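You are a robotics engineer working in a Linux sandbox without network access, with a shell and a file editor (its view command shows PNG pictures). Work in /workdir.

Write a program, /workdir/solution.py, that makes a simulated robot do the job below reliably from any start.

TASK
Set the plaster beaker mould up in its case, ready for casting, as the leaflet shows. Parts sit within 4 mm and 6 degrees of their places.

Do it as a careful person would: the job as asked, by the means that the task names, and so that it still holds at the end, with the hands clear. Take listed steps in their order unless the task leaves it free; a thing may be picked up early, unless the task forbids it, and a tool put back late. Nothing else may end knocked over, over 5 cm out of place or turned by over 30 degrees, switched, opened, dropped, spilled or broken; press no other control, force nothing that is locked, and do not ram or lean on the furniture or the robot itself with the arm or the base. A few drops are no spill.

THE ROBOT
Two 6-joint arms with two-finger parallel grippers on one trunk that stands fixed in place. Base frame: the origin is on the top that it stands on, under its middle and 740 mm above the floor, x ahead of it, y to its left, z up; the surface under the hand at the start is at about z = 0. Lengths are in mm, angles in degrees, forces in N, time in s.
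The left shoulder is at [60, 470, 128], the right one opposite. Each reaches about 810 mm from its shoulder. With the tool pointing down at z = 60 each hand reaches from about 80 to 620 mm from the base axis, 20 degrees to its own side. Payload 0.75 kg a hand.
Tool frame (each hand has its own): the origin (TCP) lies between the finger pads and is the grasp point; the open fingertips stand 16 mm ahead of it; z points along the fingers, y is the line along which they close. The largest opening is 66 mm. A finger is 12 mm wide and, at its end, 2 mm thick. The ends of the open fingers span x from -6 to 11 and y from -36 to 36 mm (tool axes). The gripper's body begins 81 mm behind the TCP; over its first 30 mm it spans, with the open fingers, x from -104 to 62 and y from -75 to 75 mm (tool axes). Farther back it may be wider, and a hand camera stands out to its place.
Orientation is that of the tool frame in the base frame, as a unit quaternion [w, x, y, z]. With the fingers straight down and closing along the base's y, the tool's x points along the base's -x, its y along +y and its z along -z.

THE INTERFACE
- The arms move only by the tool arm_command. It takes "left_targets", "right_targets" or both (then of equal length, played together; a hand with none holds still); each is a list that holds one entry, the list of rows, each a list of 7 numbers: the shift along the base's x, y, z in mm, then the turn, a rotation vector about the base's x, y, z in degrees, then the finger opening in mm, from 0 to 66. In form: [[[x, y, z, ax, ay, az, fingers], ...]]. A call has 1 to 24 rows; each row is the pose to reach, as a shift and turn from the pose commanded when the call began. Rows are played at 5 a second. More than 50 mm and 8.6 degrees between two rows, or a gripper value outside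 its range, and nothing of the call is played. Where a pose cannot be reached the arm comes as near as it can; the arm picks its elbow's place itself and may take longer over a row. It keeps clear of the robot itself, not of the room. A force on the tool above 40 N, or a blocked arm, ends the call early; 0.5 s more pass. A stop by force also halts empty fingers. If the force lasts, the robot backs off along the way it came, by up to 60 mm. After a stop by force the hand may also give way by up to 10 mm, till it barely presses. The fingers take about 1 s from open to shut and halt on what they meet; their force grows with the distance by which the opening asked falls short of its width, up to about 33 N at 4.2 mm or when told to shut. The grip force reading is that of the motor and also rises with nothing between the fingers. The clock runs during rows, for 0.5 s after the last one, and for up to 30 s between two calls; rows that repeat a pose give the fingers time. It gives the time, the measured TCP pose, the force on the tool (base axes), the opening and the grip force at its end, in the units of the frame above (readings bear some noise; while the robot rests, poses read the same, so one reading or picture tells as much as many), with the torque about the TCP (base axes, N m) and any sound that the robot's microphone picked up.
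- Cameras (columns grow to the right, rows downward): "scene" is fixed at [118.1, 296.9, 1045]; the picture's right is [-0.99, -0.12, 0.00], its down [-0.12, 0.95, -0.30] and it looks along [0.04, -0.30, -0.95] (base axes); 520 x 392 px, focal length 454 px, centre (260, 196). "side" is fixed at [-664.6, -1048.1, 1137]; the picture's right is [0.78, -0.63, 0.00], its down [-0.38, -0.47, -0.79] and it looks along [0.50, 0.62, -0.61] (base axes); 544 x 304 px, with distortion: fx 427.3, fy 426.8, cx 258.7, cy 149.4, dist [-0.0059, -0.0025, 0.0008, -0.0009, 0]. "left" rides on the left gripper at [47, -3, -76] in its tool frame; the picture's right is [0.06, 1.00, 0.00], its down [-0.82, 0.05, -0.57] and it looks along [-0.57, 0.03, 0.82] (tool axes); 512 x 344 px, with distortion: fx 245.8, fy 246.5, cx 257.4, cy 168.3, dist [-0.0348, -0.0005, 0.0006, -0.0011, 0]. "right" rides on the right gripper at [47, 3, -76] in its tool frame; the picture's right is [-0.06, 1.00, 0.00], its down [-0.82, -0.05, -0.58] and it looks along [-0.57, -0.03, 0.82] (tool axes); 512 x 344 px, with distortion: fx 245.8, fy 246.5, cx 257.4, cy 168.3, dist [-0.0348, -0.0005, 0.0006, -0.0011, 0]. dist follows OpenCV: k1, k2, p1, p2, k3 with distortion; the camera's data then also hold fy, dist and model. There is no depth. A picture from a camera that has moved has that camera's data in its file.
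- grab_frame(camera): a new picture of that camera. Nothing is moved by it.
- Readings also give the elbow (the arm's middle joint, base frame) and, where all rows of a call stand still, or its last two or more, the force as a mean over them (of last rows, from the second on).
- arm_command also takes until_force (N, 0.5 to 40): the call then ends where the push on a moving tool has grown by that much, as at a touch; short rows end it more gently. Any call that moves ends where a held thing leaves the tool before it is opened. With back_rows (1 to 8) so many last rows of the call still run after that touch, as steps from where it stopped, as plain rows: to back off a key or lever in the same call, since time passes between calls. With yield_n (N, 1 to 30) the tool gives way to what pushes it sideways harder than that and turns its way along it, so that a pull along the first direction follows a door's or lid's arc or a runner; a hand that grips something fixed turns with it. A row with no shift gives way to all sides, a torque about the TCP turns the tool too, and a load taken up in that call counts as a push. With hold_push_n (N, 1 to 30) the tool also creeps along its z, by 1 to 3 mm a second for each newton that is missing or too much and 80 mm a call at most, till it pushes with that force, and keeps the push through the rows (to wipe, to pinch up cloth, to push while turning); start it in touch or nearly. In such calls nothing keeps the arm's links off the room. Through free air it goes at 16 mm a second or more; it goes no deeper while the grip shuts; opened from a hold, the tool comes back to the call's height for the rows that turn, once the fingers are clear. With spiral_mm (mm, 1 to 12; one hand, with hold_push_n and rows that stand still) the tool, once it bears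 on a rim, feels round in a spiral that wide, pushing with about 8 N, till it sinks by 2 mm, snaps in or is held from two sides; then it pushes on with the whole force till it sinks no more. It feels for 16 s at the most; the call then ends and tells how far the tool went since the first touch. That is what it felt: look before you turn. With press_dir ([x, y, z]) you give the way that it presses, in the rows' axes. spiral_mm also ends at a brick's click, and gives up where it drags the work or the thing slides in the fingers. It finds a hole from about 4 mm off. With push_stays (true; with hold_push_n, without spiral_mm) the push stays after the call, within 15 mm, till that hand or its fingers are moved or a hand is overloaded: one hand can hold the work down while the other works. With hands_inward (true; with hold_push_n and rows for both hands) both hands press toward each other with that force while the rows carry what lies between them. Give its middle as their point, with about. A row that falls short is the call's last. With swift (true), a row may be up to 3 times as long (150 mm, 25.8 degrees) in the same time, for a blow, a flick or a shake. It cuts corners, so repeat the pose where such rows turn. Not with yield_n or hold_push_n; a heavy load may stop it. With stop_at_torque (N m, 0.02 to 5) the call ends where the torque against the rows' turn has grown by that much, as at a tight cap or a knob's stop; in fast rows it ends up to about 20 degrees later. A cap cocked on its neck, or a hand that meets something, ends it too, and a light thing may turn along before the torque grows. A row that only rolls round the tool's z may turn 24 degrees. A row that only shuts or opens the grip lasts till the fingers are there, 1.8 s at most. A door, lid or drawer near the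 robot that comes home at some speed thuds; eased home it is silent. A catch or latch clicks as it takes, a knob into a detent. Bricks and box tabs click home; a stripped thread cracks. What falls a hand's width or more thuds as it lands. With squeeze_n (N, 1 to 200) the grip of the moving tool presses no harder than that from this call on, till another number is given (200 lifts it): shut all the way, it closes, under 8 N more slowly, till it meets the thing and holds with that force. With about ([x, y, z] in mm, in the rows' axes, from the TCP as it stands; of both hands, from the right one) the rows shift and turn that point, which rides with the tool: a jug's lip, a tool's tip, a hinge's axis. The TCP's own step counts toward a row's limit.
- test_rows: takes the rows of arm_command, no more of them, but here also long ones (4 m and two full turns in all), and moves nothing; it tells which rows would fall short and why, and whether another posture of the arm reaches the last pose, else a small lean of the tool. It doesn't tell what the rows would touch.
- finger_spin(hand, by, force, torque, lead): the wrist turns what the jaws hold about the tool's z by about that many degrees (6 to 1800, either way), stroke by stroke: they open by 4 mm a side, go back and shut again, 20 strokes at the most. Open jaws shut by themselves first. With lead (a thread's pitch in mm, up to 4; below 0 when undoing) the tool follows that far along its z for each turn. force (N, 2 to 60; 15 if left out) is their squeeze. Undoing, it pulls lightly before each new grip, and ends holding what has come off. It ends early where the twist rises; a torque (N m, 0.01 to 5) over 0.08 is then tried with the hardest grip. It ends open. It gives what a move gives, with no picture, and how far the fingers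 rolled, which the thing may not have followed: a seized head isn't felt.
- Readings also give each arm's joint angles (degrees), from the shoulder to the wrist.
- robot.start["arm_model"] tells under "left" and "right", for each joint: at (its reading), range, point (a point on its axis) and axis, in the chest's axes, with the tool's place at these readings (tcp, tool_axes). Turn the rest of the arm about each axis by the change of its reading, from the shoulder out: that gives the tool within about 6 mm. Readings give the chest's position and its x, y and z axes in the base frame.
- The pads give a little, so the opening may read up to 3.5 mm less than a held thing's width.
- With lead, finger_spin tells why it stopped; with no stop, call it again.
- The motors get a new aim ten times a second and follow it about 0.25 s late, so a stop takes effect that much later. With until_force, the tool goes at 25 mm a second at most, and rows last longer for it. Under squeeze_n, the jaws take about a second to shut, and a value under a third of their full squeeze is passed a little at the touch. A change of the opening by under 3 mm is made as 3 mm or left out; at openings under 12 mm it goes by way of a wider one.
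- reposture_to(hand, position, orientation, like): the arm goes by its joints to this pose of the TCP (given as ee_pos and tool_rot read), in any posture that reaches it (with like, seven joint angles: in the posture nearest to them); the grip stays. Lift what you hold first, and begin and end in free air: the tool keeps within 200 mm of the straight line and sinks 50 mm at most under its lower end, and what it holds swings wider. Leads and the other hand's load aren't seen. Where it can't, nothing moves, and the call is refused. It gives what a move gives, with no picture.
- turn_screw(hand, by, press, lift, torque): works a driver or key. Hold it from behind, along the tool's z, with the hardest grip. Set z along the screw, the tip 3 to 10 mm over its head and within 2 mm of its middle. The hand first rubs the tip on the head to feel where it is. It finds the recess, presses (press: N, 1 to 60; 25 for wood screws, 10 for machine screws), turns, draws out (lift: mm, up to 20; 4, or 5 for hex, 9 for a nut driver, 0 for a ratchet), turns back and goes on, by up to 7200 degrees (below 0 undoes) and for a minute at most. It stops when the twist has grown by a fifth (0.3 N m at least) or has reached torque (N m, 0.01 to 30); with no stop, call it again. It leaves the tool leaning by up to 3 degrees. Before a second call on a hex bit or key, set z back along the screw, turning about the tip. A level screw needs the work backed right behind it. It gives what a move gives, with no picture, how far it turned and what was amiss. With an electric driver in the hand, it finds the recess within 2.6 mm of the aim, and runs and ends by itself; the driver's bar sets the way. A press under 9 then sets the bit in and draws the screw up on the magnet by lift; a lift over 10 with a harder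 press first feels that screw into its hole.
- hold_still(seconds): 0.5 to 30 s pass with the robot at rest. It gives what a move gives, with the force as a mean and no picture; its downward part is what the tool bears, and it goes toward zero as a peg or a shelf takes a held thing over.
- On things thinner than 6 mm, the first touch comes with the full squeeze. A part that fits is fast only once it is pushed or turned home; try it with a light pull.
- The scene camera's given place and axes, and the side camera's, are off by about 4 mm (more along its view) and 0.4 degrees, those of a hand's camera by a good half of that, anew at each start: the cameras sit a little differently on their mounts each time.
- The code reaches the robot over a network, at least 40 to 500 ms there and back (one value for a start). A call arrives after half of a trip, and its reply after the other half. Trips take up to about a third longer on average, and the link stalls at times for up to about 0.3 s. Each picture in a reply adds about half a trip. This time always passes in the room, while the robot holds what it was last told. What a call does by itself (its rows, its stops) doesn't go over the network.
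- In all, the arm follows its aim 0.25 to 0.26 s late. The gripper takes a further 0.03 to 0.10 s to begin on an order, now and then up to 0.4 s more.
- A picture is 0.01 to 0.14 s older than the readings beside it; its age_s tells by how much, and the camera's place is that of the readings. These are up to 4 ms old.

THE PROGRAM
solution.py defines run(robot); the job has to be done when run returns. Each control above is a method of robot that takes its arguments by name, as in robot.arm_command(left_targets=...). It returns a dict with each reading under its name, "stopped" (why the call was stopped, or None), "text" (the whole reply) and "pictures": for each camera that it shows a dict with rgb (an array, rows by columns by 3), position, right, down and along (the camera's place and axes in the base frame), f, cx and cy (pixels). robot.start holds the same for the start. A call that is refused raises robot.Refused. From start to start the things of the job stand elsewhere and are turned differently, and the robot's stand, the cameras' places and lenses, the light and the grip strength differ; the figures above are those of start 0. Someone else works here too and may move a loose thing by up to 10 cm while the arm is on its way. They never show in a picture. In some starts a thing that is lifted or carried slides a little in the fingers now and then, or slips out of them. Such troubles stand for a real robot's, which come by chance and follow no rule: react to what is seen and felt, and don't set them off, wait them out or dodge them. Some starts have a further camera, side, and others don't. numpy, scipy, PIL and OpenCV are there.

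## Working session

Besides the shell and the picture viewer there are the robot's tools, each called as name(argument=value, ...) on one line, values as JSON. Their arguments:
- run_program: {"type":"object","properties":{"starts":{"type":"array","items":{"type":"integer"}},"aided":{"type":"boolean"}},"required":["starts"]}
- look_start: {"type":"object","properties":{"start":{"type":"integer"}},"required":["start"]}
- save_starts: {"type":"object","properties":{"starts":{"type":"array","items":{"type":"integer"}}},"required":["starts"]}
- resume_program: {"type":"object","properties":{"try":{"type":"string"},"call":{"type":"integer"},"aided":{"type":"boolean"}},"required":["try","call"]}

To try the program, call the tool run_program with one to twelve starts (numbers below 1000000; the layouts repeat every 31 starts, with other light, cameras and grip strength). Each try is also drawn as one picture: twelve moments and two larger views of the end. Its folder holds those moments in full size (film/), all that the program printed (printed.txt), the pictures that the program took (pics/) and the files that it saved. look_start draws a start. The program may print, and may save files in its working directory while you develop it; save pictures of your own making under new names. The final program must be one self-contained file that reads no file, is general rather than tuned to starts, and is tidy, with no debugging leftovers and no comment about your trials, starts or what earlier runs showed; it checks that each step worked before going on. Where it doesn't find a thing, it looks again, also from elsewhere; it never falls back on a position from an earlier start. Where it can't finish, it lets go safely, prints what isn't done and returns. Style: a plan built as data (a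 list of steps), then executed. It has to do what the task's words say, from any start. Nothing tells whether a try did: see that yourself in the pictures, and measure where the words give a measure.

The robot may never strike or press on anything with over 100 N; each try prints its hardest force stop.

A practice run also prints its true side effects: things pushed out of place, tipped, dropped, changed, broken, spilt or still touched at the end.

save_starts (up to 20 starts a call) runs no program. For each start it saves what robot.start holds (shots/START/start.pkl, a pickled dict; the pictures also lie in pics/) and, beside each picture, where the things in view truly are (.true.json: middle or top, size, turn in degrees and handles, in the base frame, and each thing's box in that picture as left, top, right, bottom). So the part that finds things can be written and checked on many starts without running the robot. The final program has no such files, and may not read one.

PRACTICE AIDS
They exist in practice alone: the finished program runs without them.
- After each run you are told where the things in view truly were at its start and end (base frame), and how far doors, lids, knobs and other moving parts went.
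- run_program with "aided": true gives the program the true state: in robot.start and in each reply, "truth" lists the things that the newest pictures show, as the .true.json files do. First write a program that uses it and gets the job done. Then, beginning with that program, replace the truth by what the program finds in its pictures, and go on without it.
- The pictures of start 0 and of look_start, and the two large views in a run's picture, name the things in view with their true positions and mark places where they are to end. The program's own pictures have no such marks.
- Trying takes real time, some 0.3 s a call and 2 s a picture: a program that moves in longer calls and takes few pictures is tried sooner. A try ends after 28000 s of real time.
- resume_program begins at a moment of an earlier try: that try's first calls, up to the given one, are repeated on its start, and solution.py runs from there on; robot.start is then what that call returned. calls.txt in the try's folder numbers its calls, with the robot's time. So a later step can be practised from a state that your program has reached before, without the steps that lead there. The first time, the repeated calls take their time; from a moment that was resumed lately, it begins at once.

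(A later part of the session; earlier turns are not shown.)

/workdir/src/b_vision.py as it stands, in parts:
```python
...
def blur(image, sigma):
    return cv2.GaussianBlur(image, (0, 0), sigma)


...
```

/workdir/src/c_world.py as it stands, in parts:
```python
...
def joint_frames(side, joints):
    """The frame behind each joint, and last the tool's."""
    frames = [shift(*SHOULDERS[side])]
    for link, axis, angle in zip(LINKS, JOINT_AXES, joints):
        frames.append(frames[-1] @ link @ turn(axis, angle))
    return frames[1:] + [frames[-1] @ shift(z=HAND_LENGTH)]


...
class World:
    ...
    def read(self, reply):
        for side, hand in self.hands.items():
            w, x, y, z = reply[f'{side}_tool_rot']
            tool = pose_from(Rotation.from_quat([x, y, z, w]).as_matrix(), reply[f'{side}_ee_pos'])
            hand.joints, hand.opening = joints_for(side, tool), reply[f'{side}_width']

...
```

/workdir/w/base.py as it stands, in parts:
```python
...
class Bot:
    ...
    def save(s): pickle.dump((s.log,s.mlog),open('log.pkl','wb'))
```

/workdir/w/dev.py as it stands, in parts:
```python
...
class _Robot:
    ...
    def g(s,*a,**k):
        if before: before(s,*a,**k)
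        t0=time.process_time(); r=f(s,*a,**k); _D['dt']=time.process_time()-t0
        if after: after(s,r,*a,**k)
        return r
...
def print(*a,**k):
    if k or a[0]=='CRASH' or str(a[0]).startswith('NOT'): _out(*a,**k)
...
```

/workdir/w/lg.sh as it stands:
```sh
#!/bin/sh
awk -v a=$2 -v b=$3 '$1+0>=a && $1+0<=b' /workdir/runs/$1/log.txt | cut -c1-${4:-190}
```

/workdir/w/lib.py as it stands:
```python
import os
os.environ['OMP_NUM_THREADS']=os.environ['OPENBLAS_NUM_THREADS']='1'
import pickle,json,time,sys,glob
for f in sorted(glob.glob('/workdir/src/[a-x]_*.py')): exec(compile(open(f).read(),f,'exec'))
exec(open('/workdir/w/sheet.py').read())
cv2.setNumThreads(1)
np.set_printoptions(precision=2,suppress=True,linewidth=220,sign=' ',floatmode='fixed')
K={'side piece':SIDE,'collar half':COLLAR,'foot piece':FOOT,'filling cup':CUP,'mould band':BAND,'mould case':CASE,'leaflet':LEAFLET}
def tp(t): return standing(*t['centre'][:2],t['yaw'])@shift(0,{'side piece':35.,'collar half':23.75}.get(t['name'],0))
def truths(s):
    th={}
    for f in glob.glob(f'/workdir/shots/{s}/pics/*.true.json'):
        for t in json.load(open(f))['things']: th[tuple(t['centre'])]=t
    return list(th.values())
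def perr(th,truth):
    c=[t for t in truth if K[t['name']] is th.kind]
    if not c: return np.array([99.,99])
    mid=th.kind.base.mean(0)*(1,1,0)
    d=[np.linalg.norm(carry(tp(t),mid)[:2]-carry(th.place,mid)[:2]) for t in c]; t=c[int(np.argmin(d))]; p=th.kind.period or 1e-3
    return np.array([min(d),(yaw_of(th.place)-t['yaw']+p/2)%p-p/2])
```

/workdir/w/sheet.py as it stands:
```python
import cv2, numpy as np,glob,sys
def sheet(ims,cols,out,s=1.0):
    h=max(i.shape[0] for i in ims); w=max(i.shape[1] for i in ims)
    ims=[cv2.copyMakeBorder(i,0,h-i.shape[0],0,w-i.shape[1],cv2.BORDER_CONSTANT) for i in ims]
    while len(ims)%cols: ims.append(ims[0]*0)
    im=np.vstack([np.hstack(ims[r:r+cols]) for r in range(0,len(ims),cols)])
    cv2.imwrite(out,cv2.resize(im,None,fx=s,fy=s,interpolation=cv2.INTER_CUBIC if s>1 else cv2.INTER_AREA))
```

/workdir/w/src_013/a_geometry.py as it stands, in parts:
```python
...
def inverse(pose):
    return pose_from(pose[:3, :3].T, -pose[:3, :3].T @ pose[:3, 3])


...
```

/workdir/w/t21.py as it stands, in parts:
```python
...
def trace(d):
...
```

View /workdir/w/a.png

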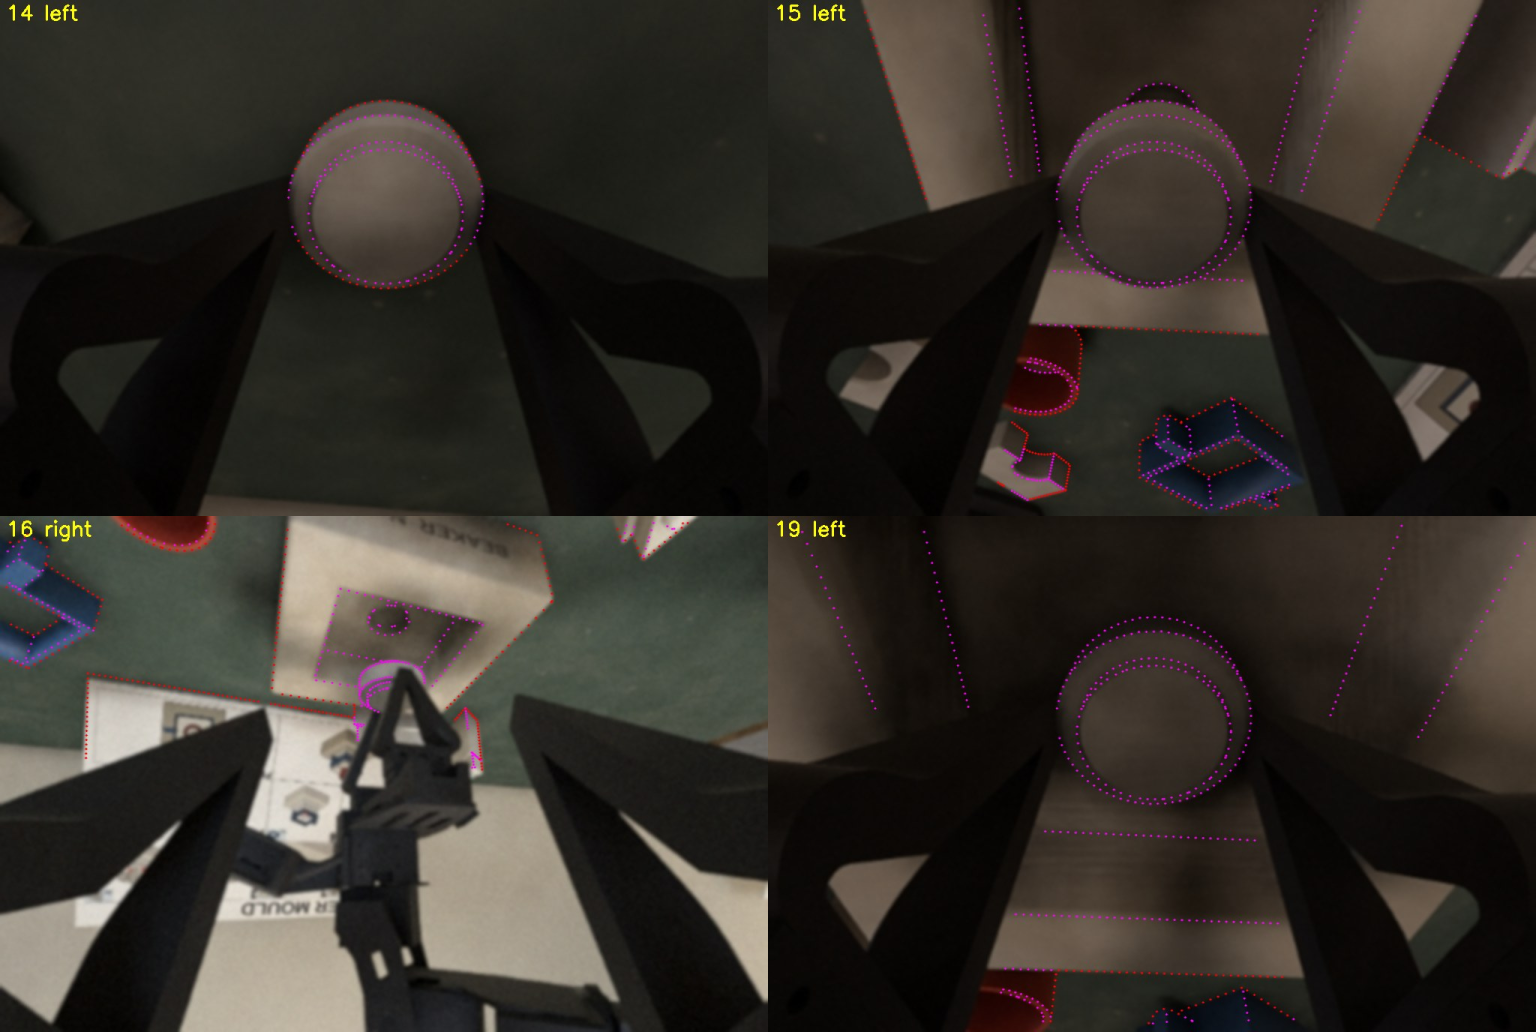

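```bash
cd /workdir && ls runs/015_start26/pics | head -5; ls runs/015_start26/pics | wc -l; cat > w/t24.py <<'E'
exec(open('/workdir/w/lib.py').read())
for d in sorted(glob.glob('runs/015*')):
    o=[]
    for c in('left','right','scene'):
        v=[]
        for f in sorted(glob.glob(f'{d}/pics/*_{c}.png'))[::4]:
            im=blur(cv2.imread(f).astype(np.float32),.7); im=cv2.blur(im,(1,3)); g=np.linalg.norm(im[:,1:]-im[:,:-1],axis=2)/1.73; g=g[:150]
            v.append((np.percentile(g,30),np.percentile(im.mean(2),90)))
        v=np.array(v); o.append('%s noise %.2f..%.2f p90 %3.0f..%3.0f'%(c,v[:,0].min(),v[:,0].max(),v[:,1].min(),v[:,1].max()))
    print(d[-7:],' | '.join(o))
E
python w/t24.py; cat w/t21.py
```

```text
000_left.json
000_left.png
000_right.json
000_right.png
000_scene.json
220
start11 left noise 0.43..0.62 p90  89..206 | right noise 0.21..0.37 p90 129..193 | scene noise 0.33..0.34 p90 202..204
start21 left noise 0.51..0.67 p90 103..190 | right noise 0.53..0.64 p90  90..227 | scene noise 0.63..0.65 p90 141..156
start22 left noise 0.56..0.70 p90 110..199 | right noise 0.55..0.74 p90 182..238 | scene noise 0.47..0.47 p90 149..153
start23 left noise 0.24..0.43 p90 122..213 | right noise 0.46..0.66 p90 104..185 | scene noise 0.59..0.61 p90 180..186
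start24 left noise 0.31..0.50 p90 104..203 | right noise 0.28..0.54 p90 103..254 | scene noise 0.47..0.48 p90 195..201
start25 left noise 0.24..0.39 p90  93..199 | right noise 0.36..0.57 p90 112..250 | scene noise 0.56..0.59 p90 140..141
start26 left noise 0.20..0.26 p90  45.. 92 | right noise 0.50..0.61 p90 184..204 | scene noise 0.64..0.66 p90 178..183
start27 left noise 0.28..0.51 p90  84..182 | right noise 0.27..0.46 p90 112..246 | scene noise 0.39..0.40 p90 163..170
start28 left noise 0.30..0.53 p90  92..204 | right noise 0.38..0.57 p90 120..247 | scene noise 0.34..0.35 p90 158..160
start29 left noise 0.46..0.60 p90  96..208 | right noise 0.22..0.37 p90 118..189 | scene noise 0.70..0.72 p90 164..168
_start3 left noise 0.22..0.42 p90  98..194 | right noise 0.37..0.55 p90 103..219 | scene noise 0.59..0.64 p90 153..157
start30 left noise 0.49..0.75 p90 116..253 | right noise 0.23..0.42 p90 112..206 | scene noise 0.51..0.53 p90 163..165
exec(open('w/lib.py').read())
def trace(d):
    st,rec=pickle.load(open(glob.glob(f'runs/{d}*')[0]+'/rec.pkl','rb')); cmd={}; out=[]
    def q(r,s):
        w,x,y,z=r[s+'_tool_rot']; return joints_for(s,pose_from(Rotation.from_quat([x,y,z,w]).as_matrix(),r[s+'_ee_pos']))
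    last={s:q(st,s) for s in SHOULDERS}
    for i,(n,kw,r) in enumerate(rec):
        if n=='reposture_to':
            w,x,y,z=kw['orientation']; cmd[kw['hand']]=pose_from(Rotation.from_quat([x,y,z,w]).as_matrix(),kw['position']); last[kw['hand']]=q(r,kw['hand'])
        if n=='arm_command':
            s='left' if 'left_targets' in kw else 'right'; rows=kw[s+'_targets'][0]; c0=cmd[s]
            cs=[joints_for(s,pose_from(from_twist(np.r_[0,0,0,row[3:6]])[:3,:3]@c0[:3,:3],c0[:3,3]+row[:3])) for row in rows]
            cmd[s]=tool_at(s,cs[-1]); out.append(dict(i=i+1,s=s,t=r['time'],c0=joints_for(s,c0),cs=np.array(cs),q0=last[s],q=q(r,s),j=np.array(r[s+'_joint angles']),w=r[s+'_width'])); last[s]=q(r,s)
    return out
if __name__=='__main__':
  for o in trace(sys.argv[1]):
    if int(sys.argv[2])<=o['i']<=int(sys.argv[3]): print(o['i'],len(o['cs']),'dc',o['cs'][-1]-o['c0'],'dq',o['q']-o['q0'],'lag',o['q']-o['cs'][-1])
```

```bash
cd /workdir && cat > w/t25.py <<'E'
__name__='x'; exec(open('w/t21.py').read())
for o in trace('015_start23'):
    if 108<=o['i']<=130 and o['s']=='right': print(o['i'],len(o['cs']),'q',o['q'][1:3],'dc',(o['cs'][-2]-o['c0'])[1:3],'dq',(o['q']-o['q0'])[1:3],'lag moving',(o['q']-o['cs'][-2])[1:3],'hold',(o['q']-o['cs'][-1])[1:3])
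import re
z=[]
for f in glob.glob('runs/01[45]*/log.txt'):
    v=np.array([[float(x) for x in re.findall(r'-?\d+\.\d',l.split('miss')[1])[:3]] for l in open(f) if 'slide miss' in l])
    print(f[5:17],'sd',v.std(0),'z range',v[:,2].min(),v[:,2].max(),'lat max %.1f'%np.hypot(v[:,0],v[:,1]).max())
E
python w/t25.py
```

```text
108 9 q [ -9.62 125.45] dc [-3.75 -3.96] dq [-3.09 -3.25] lag moving [ 1.44  0.87] hold [ 0.63  0.42]
109 24 q [-24.86 109.06] dc [-15.05 -15.95] dq [-15.24 -16.38] lag moving [ 0.44 -0.01] hold [ 1.23  0.86]
110 14 q [-29.63 103.74] dc [-4.60 -5.10] dq [-4.78 -5.33] lag moving [ 1.05  0.63] hold [ 0.40  0.17]
112 24 q [ 39.41  44.77] dc [ 66.95 -57.65] dq [ 69.04 -58.96] lag moving [ 2.50 -1.15] hold [ 0.39  0.66]
113 9 q [ 44.28  38.74] dc [ 5.36 -6.11] dq [ 4.87 -6.04] lag moving [-0.10  0.73] hold [ 1.14  0.29]
115 9 q [ 44.57  44.07] dc [-1.78  5.78] dq [ 0.29  5.33] lag moving [ 3.21 -0.15] hold [ 1.93  0.28]
117 11 q [ 44.83  51.59] dc [ 1.81  7.89] dq [ 0.26  7.52] lag moving [ 0.38 -0.08] hold [ 1.67  0.36]
118 5 q [ 44.91  51.56] dc [-1.29 -0.44] dq [ 0.08 -0.03] lag moving [ 3.03  0.76] hold [ 1.75  0.33]
119 5 q [ 44.76  52.05] dc [-1.29 -0.44] dq [-0.15  0.48] lag moving [ 2.89  1.25] hold [ 1.60  0.81]
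120 12 q [ 44.84  40.32] dc [  1.16 -11.54] dq [  0.08 -11.72] lag moving [ 0.51  0.63] hold [ 1.80  0.19]
121 24 q [-23.18  98.73] dc [-65.23  56.66] dq [-68.02  58.40] lag moving [-0.99  1.93] hold [ 1.50 -0.24]
122 8 q [-29.44 103.87] dc [-5.92  5.13] dq [-6.26  5.14] lag moving [ 1.16 -0.23] hold [ 0.47  0.19]
124 24 q [ 39.76  44.60] dc [ 66.96 -57.68] dq [ 69.20 -59.26] lag moving [ 2.70 -1.39] hold [ 0.60  0.42]
125 9 q [ 44.33  39.00] dc [ 5.31 -6.03] dq [ 4.57 -5.60] lag moving [-0.13  0.85] hold [ 1.18  0.42]
127 8 q [ 44.33  44.26] dc [-1.80  5.61] dq [ 0.00  5.26] lag moving [ 2.98  0.07] hold [ 1.63  0.53]
129 11 q [ 44.71  51.54] dc [ 1.93  7.66] dq [ 0.38  7.28] lag moving [ 0.09  0.15] hold [ 1.44  0.57]
130 7 q [ 44.65  51.64] dc [ 0.00  0.00] dq [-0.06  0.10] lag moving [ 1.38  0.68] hold [ 1.38  0.68]
015_start11/ sd [ 0.89  0.78  2.01] z range -6.2 6.4 lat max 5.2
015_start26/ sd [ 0.57  0.70  1.21] z range -2.5 4.7 lat max 2.3
015_start23/ sd [ 0.57  0.57  1.99] z range -5.0 5.4 lat max 2.4
014_start18/ sd [ 0.70  0.71  1.76] z range -3.2 4.5 lat max 2.2
015_start27/ sd [ 0.75  0.75  1.93] z range -5.6 5.8 lat max 3.5
015_start25/ sd [ 0.69  0.68  1.96] z range -5.1 8.9 lat max 2.3
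015_start30/ sd [ 0.67  0.65  1.91] z range -6.6 5.6 lat max 2.1
015_start21/ sd [ 0.78  0.67  2.58] z range -6.2 7.7 lat max 2.6
015_start28/ sd [ 0.68  0.58  1.54] z range -4.5 3.8 lat max 2.5
015_start22/ sd [ 0.68  0.79  1.13] z range -1.8 1.7 lat max 1.8
015_start29/ sd [ 0.65  0.72  1.71] z range -4.0 5.6 lat max 2.2
014_start12/ sd [ 0.65  0.72  1.89] z range -7.0 7.2 lat max 2.3
015_start3/l sd [ 0.76  0.83  1.76] z range -7.5 4.2 lat max 2.7
014_start16/ sd [ 0.69  0.86  1.53] z range -2.6 3.7 lat max 2.0
015_start24/ sd [ 0.87  0.87  1.52] z range -4.0 4.4 lat max 3.8
```

```bash
cd /workdir && cat > w/t26.py <<'E'
__name__='x'; exec(open('w/t21.py').read())
import re
M={'side piece':0,'collar half':1,'foot piece':2,'band':3,'filling cup':4}
rows=[]
for di,d in enumerate(sorted(glob.glob('runs/01[45]*'))):
    st,rec=pickle.load(open(d+'/rec.pkl','rb')); T=trace(d[5:]+'/../'+d[5:]) if 0 else None
    _g=glob.glob; glob.glob=lambda p:[d]; T=trace('x'); glob.glob=_g
    contact=set()
    for l in open(d+'/log.txt'):
        if 'lower to' in l: n=int(l.split()[0]); contact|={n-1,n-2,n-3}
    for o in T:
        cs=o['cs']
        if o['i'] in contact or len(cs)<6 or len(cs)==24 or abs(cs[-2]-cs[-3]).max()>1e-4 or rec[o['i']-1][2]['stopped']: continue
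        fr=joint_frames(o['s'],o['q']); el,wr,tp_=((inverse(fr[0])@fr[k])[0,3] for k in (2,3,6))
        ld=rec[o['i']-1][2]['load']; ld=ld and ld[o['s']=='right']
        for j in range(6):
            way=-np.sign(round(cs[-1][j]-cs[-2][j],3))
            if way and way*(o['q'][j]-o['q0'][j])>0.5: rows.append((di*2+(o['s']=='right'),j,way,el,wr,tp_,M.get(ld,-1),o['q'][j]-cs[-2][j],abs(cs[-4][j]-cs[-6][j])))
R=np.array(rows); np.save('w/lag.npy',R)
for j in range(6):
  for way in (1,-1):
    r=R[(R[:,1]==j)&(R[:,2]==way)]; X=np.c_[np.ones(len(r)),(r[:,3]-100)/100,(r[:,4]-r[:,3]-300)/100,(r[:,5]-r[:,4])/100,np.array([(r[:,6]==k)*r[:,5]/450 for k in range(5)]).T,np.minimum(r[:,8],4)]
    c=np.linalg.lstsq(X,r[:,7],rcond=None)[0]; e=r[:,7]-X@c; g=(0.75*r[:,3]+1.25*r[:,4])/102-6
    e1=e.copy(); e2=e.copy(); P=[]
    for a in np.unique(r[:,0]):
        m=r[:,0]==a; e1[m]-=e[m].mean(); p=np.polyfit(g[m],e[m],1) if m.sum()>5 else [0,0]; e2[m]-=np.polyval(p,g[m]); P.append(p)
    print(j,way,len(r),c,'sd %.2f %.2f %.2f'%(e.std(),e1.std(),e2.std()),np.std(P,0))
E
python w/t26.py
```

```text
0 1 320 [-0.13  0.00 -0.07  0.02  0.00 -0.01  0.02 -0.01 -0.03 -0.01] sd 0.14 0.13 0.12 [ 0.85  3.69]
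0 -1 343 [ 0.15 -0.01  0.18 -0.02 -0.01 -0.01 -0.04  0.06  0.00  0.02] sd 0.13 0.12 0.11 [ 0.03  0.05]
1 1 670 [ 0.15  0.21  0.03  0.11  0.14  0.12 -0.02  0.12  0.17 -0.09] sd 0.27 0.25 0.21 [ 0.06  0.09]
1 -1 597 [ 2.05  0.51  0.40  0.13  0.24  0.18  0.08  0.26  0.04  0.06] sd 0.17 0.16 0.15 [ 0.02  0.09]
2 1 734 [-0.01  0.02  0.26  0.08  0.01 -0.01 -0.02  0.03  0.10 -0.02] sd 0.27 0.26 0.23 [ 0.04  0.07]
2 -1 665 [ 0.81 -0.02  0.12  0.05  0.13  0.02 -0.03 -0.05  0.02 -0.03] sd 0.28 0.27 0.26 [ 0.05  0.11]
3 1 281 [-0.18 -0.03 -0.08  0.08  0.05  0.02  0.12 -0.04 -0.05 -0.05] sd 0.19 0.18 0.17 [ 0.03  0.09]
3 -1 238 [ 0.19  0.05  0.03 -0.01 -0.15 -0.14 -0.22 -0.15 -0.23  0.14] sd 0.20 0.18 0.17 [ 0.20  0.84]
4 1 697 [-0.15  0.03  0.03  0.03 -0.10 -0.03 -0.09  0.12 -0.15 -0.01] sd 0.19 0.18 0.17 [ 0.02  0.07]
4 -1 721 [ 0.19 -0.09  0.06 -0.07 -0.09 -0.10  0.04 -0.16 -0.19  0.09] sd 0.45 0.42 0.30 [ 0.11  0.10]
5 1 442 [-0.11  0.00 -0.10 -0.03 -0.02 -0.05 -0.01 -0.04  0.04 -0.03] sd 0.19 0.18 0.17 [ 0.03  0.06]
5 -1 454 [ 0.11  0.01  0.24 -0.06 -0.04 -0.01 -0.01  0.03  0.01  0.05] sd 0.19 0.19 0.17 [ 0.03  0.08]
```

```bash
cd /workdir && for a in "015_start11 160 205" "015_start24 166 207" "015_start25 90 112" "015_start29 50 68" "015_start30 326 352" "014_start12 385 412" "015_start24 380 395"; do echo == $a; w/lg.sh $a 150 | grep -vE "slide|fingers|STEP" | grep -E "lower|STALL|trim|RELEASED|SINK"; done; w/lg.sh 015_start11 160 191 | grep pic;  w/lg.sh 015_start24 384 395 | grep pic
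```

```text
== 015_start11 160 205
168  423   trim  miss [ 0.2 -0.5  2.4 -0.1 -0.1 -0.0]
172  429   lower to (0, 1, 25, 0) at [-1.1 -0.4 27.1] max 30.1 rot [-0.4  3.3 -0.7] F [-0.3  2.4  3.5]
176  438   lower to (0, 0, -2, 0) at [ 9.9 -1.9 15.6] max 16.4 rot [-1.4 -0.5  1.3] F [-8.1 13.8 17.8]
176  438   STALL side piece 1 [ 9.9 -1.9 15.6]
187  455   trim  miss [-0.7 -1.1 -5.1  0.2  0.2 -0.2]
191  462   lower to (0, 1, 25, 0) at [-1.9  0.6 26.2] max 31.6 rot [-0.8  5.7 -0.5] F [ 2.6 -1.4 -1.1]
191  462   STALL side piece 2 [-1.9  0.6 26.2]
198  474   trim  miss [ 0.3  0.9 -5.1  0.2 -0.0  0.2]
202  482   lower to (0, 1, 25, 0) at [-0.4  1.8 24.8] max 25.1 rot [ 0.1  0.2 -0.1] F [ 0.3  0.1 -2.5]
== 015_start24 166 207
168  400   trim  miss [-0.3  0.2  2.2 -0.4 -0.0 -0.1]
172  406   lower to (0, 1, 25, 0) at [-1.1  0.5 27.6] max 30.1 rot [-0.3  2.6 -0.3] F [ 0.5  0.0  4.0]
176  415   lower to (0, 0, -2, 0) at [ 5.2 -0.6 18.1] max 21.2 rot [-1.6  3.0  1.0] F [-9.2 15.1 14.0]
176  415   STALL side piece 1 [ 5.2 -0.6 18.1]
187  431   trim  miss [-2.3 -0.3  0.6 -0.5  0.1 -0.3]
191  438   lower to (0, 1, 25, 0) at [ 1.1 -0.2 25.5] max 26.3 rot [-0.3  0.8 -0.3] F [-4.5  7.7 -6.1]
195  446   lower to (0, 0, -2, 0) at [-2.3 -1.0  3.6] max 7.0 rot [-0.9  3.6  0.2] F [  6.9 -10.6   3.9]
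195  446   STALL side piece 2 [-2.3 -1.0  3.6]
202  457   trim  miss [ 0.4 -1.2 -0.4 -0.2 -0.0  0.0]
206  464   lower to (0, 1, 25, 0) at [-0.1 -1.0 28.2] max 28.7 rot [-0.4  0.4  0.2] F [ 2.4 -2.7  0.4]
== 015_start25 90 112
 91  244   trim  miss [ 0.0  0.2  0.7  0.1 -0.1 -0.0]
 95  252   lower to (0, 1, 25, 0) at [-0.3  0.0 24.0] max 24.1 rot [-0.1 -0.0  0.2] F [ 0.5  1.2 -1.8]
 99  260   lower to (0, 0, -2, 0) at [ 1.5 -0.8  7.6] max 13.4 rot [-2.4 -5.7 -0.5] F [  4.5  13.0  11.9]
 99  260   STALL side piece 1 [ 1.5 -0.8  7.6]
103  267   trim  miss [ 0.2  0.0  0.8 -0.2 -0.0  0.1]
107  275   lower to (0, 1, 25, 0) at [-0.4  1.3 24.3] max 25.1 rot [ 0.3  1.0  0.2] F [-1.1 -1.0 -2.1]
111  283   lower to (0, 0, -2, 0) at [-0.0 -0.2  0.6] max 0.9 rot [ 0.6  0.3 -0.0] F [ 1.2  2.8  4.5]
111  283   SINK side piece 1.5 [-0.0 -0.2  0.6]
== 015_start29 50 68
 54  147   trim  miss [ 0.1  0.4  0.3  0.6  0.0  0.0]
 57  153   lower to (0, 0, -2, 0) at [ 1.0  0.6  4.1] max 5.5 rot [ 0.6 -3.3 -0.2] F [-0.9  2.9  4.7]
 60  158   lower to (0, 0, -5, 0.6) at [ 0.3  0.6  3.1] max 5.2 rot [ 1.9 -4.5 -0.2] F [ 0.2 -0.7  8.2]
 60  158   STALL foot piece 1 [ 0.3  0.6  3.1]
 67  170   trim  miss [ 0.7  1.5 -0.7  1.1  0.3  0.3]
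== 015_start30 326 352
330  792   trim  miss [-0.3  0.2  4.7  0.6 -0.5 -0.1]
333  797   lower to (0, 0, 33, 0) at [-1.4 -1.2 31.2] max 32.7 rot [ 0.6  1.0  0.2] F [ 0.6  1.6 -2.0]
337  805   lower to (0, 0, -2, 0) at [-0.4 -0.2 -0.5] max 2.9 rot [ 0.4  2.3 -0.1] F [ 0.0  1.6  2.3]
340  809   lower to (0, 0, -5, 0.6) at [-0.4 -0.4 -1.9] max 3.6 rot [ 0.9  3.7 -0.3] F [ 0.5  2.3  6.2]
340  809   STALL band 1 [-0.4 -0.4 -1.9]
351  827   trim  miss [ 0.5 -0.7 -4.3 -0.7  0.3  0.0]
== 014_start12 385 412
390 1031   trim  miss [-0.4  0.2 -0.6  0.0 -0.1  0.0]
394 1038   lower to (0, 0, 33, 0) at [-0.2 -2.8 38.3] max 40.6 rot [ 0.1 -1.6 -0.1] F [ 7.0  5.3  8.6]
394 1038   STALL band 1 [-0.2 -2.8 38.3]
398 1045   trim  miss [ 0.4  0.4 -0.4  0.1 -0.4  0.0]
402 1054   lower to (0, 0, 33, 0) at [ 0.5 -1.8 39.5] max 41.6 rot [ 0.4 -1.4  0.0] F [ 6.5  7.4  8.4]
402 1054   STALL band 1.5 [ 0.5 -1.8 39.5]
406 1061   trim  miss [ 0.2  0.5  0.2  0.8 -0.1 -0.1]
410 1070   lower to (0, 0, 33, 0) at [-0.3 -1.8 32.8] max 33.6 rot [ 0.1  0.5 -0.0] F [ 2.9  3.8  0.1]
== 015_start24 380 395
385  870   trim  miss [ 0.3  0.1  2.6  0.4 -0.5  0.1]
388  876   lower to (0, 0, -2, 0) at [-0.8  1.7 -0.2] max 0.0 rot [ 0.3 -0.3 -0.3] F [  5.6  14.1   8.1]
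388  876   SINK filling cup 1 [-0.8  1.7 -0.2]
392  881  RELEASED off [-0.5  1.4 -0.2  0.1 -0.2  0.0] lean 0.3
162  415   pic55 left 0.3s ca1:29/90/89 si6:235/89/75 | chg [ 0.0 -0.2 -0.1 -0.2 -0.0  0.1] err [ 0.8 -0.2  0.2 -0.0]
163  415   pic56 right 0.3s ca1:83/88/62 si6:147/82/89 | chg [-0.0  0.1  0.3  0.1  0.2  0.0] err [ 0.8 -0.1  0.5  0.0]
165  418   pic57 left 0.4s ca1:26/100/97 si6:236/87/72 | chg [ 0.3 -0.1 -0.3 -0.2 -0.3  0.1] err [ 0.8  0.0 -0.5  0.2] tilt 1
166  418   pic58 right 0.2s ca1:78/88/55 si6:133/75/84 | chg [-0.1  0.1  0.2  0.1  0.1  0.0] err [ 0.8  0.2 -0.2  0.2] tilt 1
171  429   pic59 left 0.4s ca1:28/100/100 si5:167/26/66! si6:286/69/80 | chg [-1.0 -0.2 -0.1 -0.5  3.7 -0.2] err [ 0.3 -0.7  0.4  0.3] tilt 3
172  429   pic60 right 0.2s ca1:77/90/58 si6:106/81/83 | chg [ 0.0 -0.1  0.0 -0.0  0.0  0.0] err [ 0.4 -0.8  0.4  0.3] tilt 3
175  438   pic61 left 0.3s ca1:30/100/100 si5:141/34/55? si6:298/35/68? | chg [-0.6  0.0  0.8  0.4 -0.3  1.4] err [ 1.0  0.1  0.6  0.7] tilt 12
175  438   pic62 left 0.3s ca1:30/100/100 si5:137/35/55? si6:294/47/75 | chg [ 1.6 -0.2 -2.6  0.3 -2.6  0.5] err [ 2.5 -0.0 -2.1  1.3] tilt 12
176  438   pic63 right 0.2s ca1:72/90/60 si6:98/41/93? | chg [ 0.0 -0.1 -0.0  0.1 -0.0  0.0] err [ 2.6 -0.1 -2.1  1.3] tilt 12
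179  444   pic64 left 0.3s ca1:30/93/88 si5:152/35/64? si6:288/41/71? | chg [-1.9  0.2 -0.4 -0.5  2.0 -0.1] err [ 1.1 -0.6 -2.1  1.1] tilt 12
179  444   pic65 left 0.3s ca1:29/93/87 si5:149/35/62? si6:286/57/74 | chg [-3.0  0.0  1.8 -0.4  1.5 -0.1] err [-1.9 -0.6 -0.4  1.0] tilt 12
180  444   pic66 right 0.2s ca1:80/87/56 si6:131/38/85? | chg [ 0.0 -0.1 -0.0  0.1  0.0  0.0] err [-1.8 -0.7 -0.4  1.1] tilt 12
183  450   pic67 left 0.3s ca1:36/89/91 si5:128/32/69? si6:287/60/70 | chg [ 0.4 -0.2 -0.6 -0.3 -0.3 -0.0] err [-1.9 -0.4 -1.0  1.1] tilt 8
184  450   pic68 right 0.2s ca1:80/88/56 si6:135/41/80? | chg [ 0.0 -0.0  0.0  0.1 -0.0  0.0] err [-1.8 -0.4 -1.0  1.1] tilt 8
190  462   pic69 left 0.4s ca1:31/97/96 si5:147/25/61! si6:279/40/59? | chg [ 1.2 -0.0  1.0  0.1  1.7 -0.2] err [-0.7 -0.4  0.8  0.9] tilt 5
190  462   pic70 left 0.3s ca1:31/97/96 si5:151/27/61! si6:281/67/75 | chg [ 0.9 -0.0  0.6 -0.8  3.8 -0.5] err [ 0.1 -0.4  1.4  0.4] tilt 5
191  462   pic71 right 0.2s ca1:77/90/58 si6:100/83/79 | chg [ 0.1 -0.1 -0.1  0.0 -0.0  0.0] err [ 0.2 -0.5  1.4  0.4] tilt 5
384  870   pic137 right 0.5s ca1:39/100/95 fi3:326/77/76 fo4:42/19/-3! | chg [-0.1 -0.3  0.0 -0.1 -0.3  0.1] err [-0.0 -0.1 -0.2  0.0]
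385  870   pic138 left 0.2s fi3:126/72/77 | chg [-0.0  0.0  0.1 -0.0  0.1  0.0] err [-0.0 -0.1 -0.1 -0.0]
387  876   pic139 right 0.5s ca1:37/100/99 fi3:324/81/76 fo4:50/12/-4! | chg [-0.0 -0.0  0.0  0.0 -0.1 -0.0] err [ 0.1 -0.4  0.2  0.0]
388  876   pic140 left 0.2s fi3:102/63/77 | chg [ 0.0  0.0  0.1 -0.0  0.0 -0.0] err [ 0.1 -0.3  0.3 -0.0]
391  881   pic141 right 0.5s ca1:70/100/99 fi3:232/96/83 fo4:54/32/-19! | chg [-0.5  1.6 -0.3  0.1 -0.3 -0.1] err [ 0.5 -0.7  0.3  0.0]
392  881   pic142 left 0.2s fi3:115/70/83 | chg [-0.0 -0.0  0.0 -0.0  0.0  0.0] err [ 0.5 -0.6  0.3 -0.0]
```

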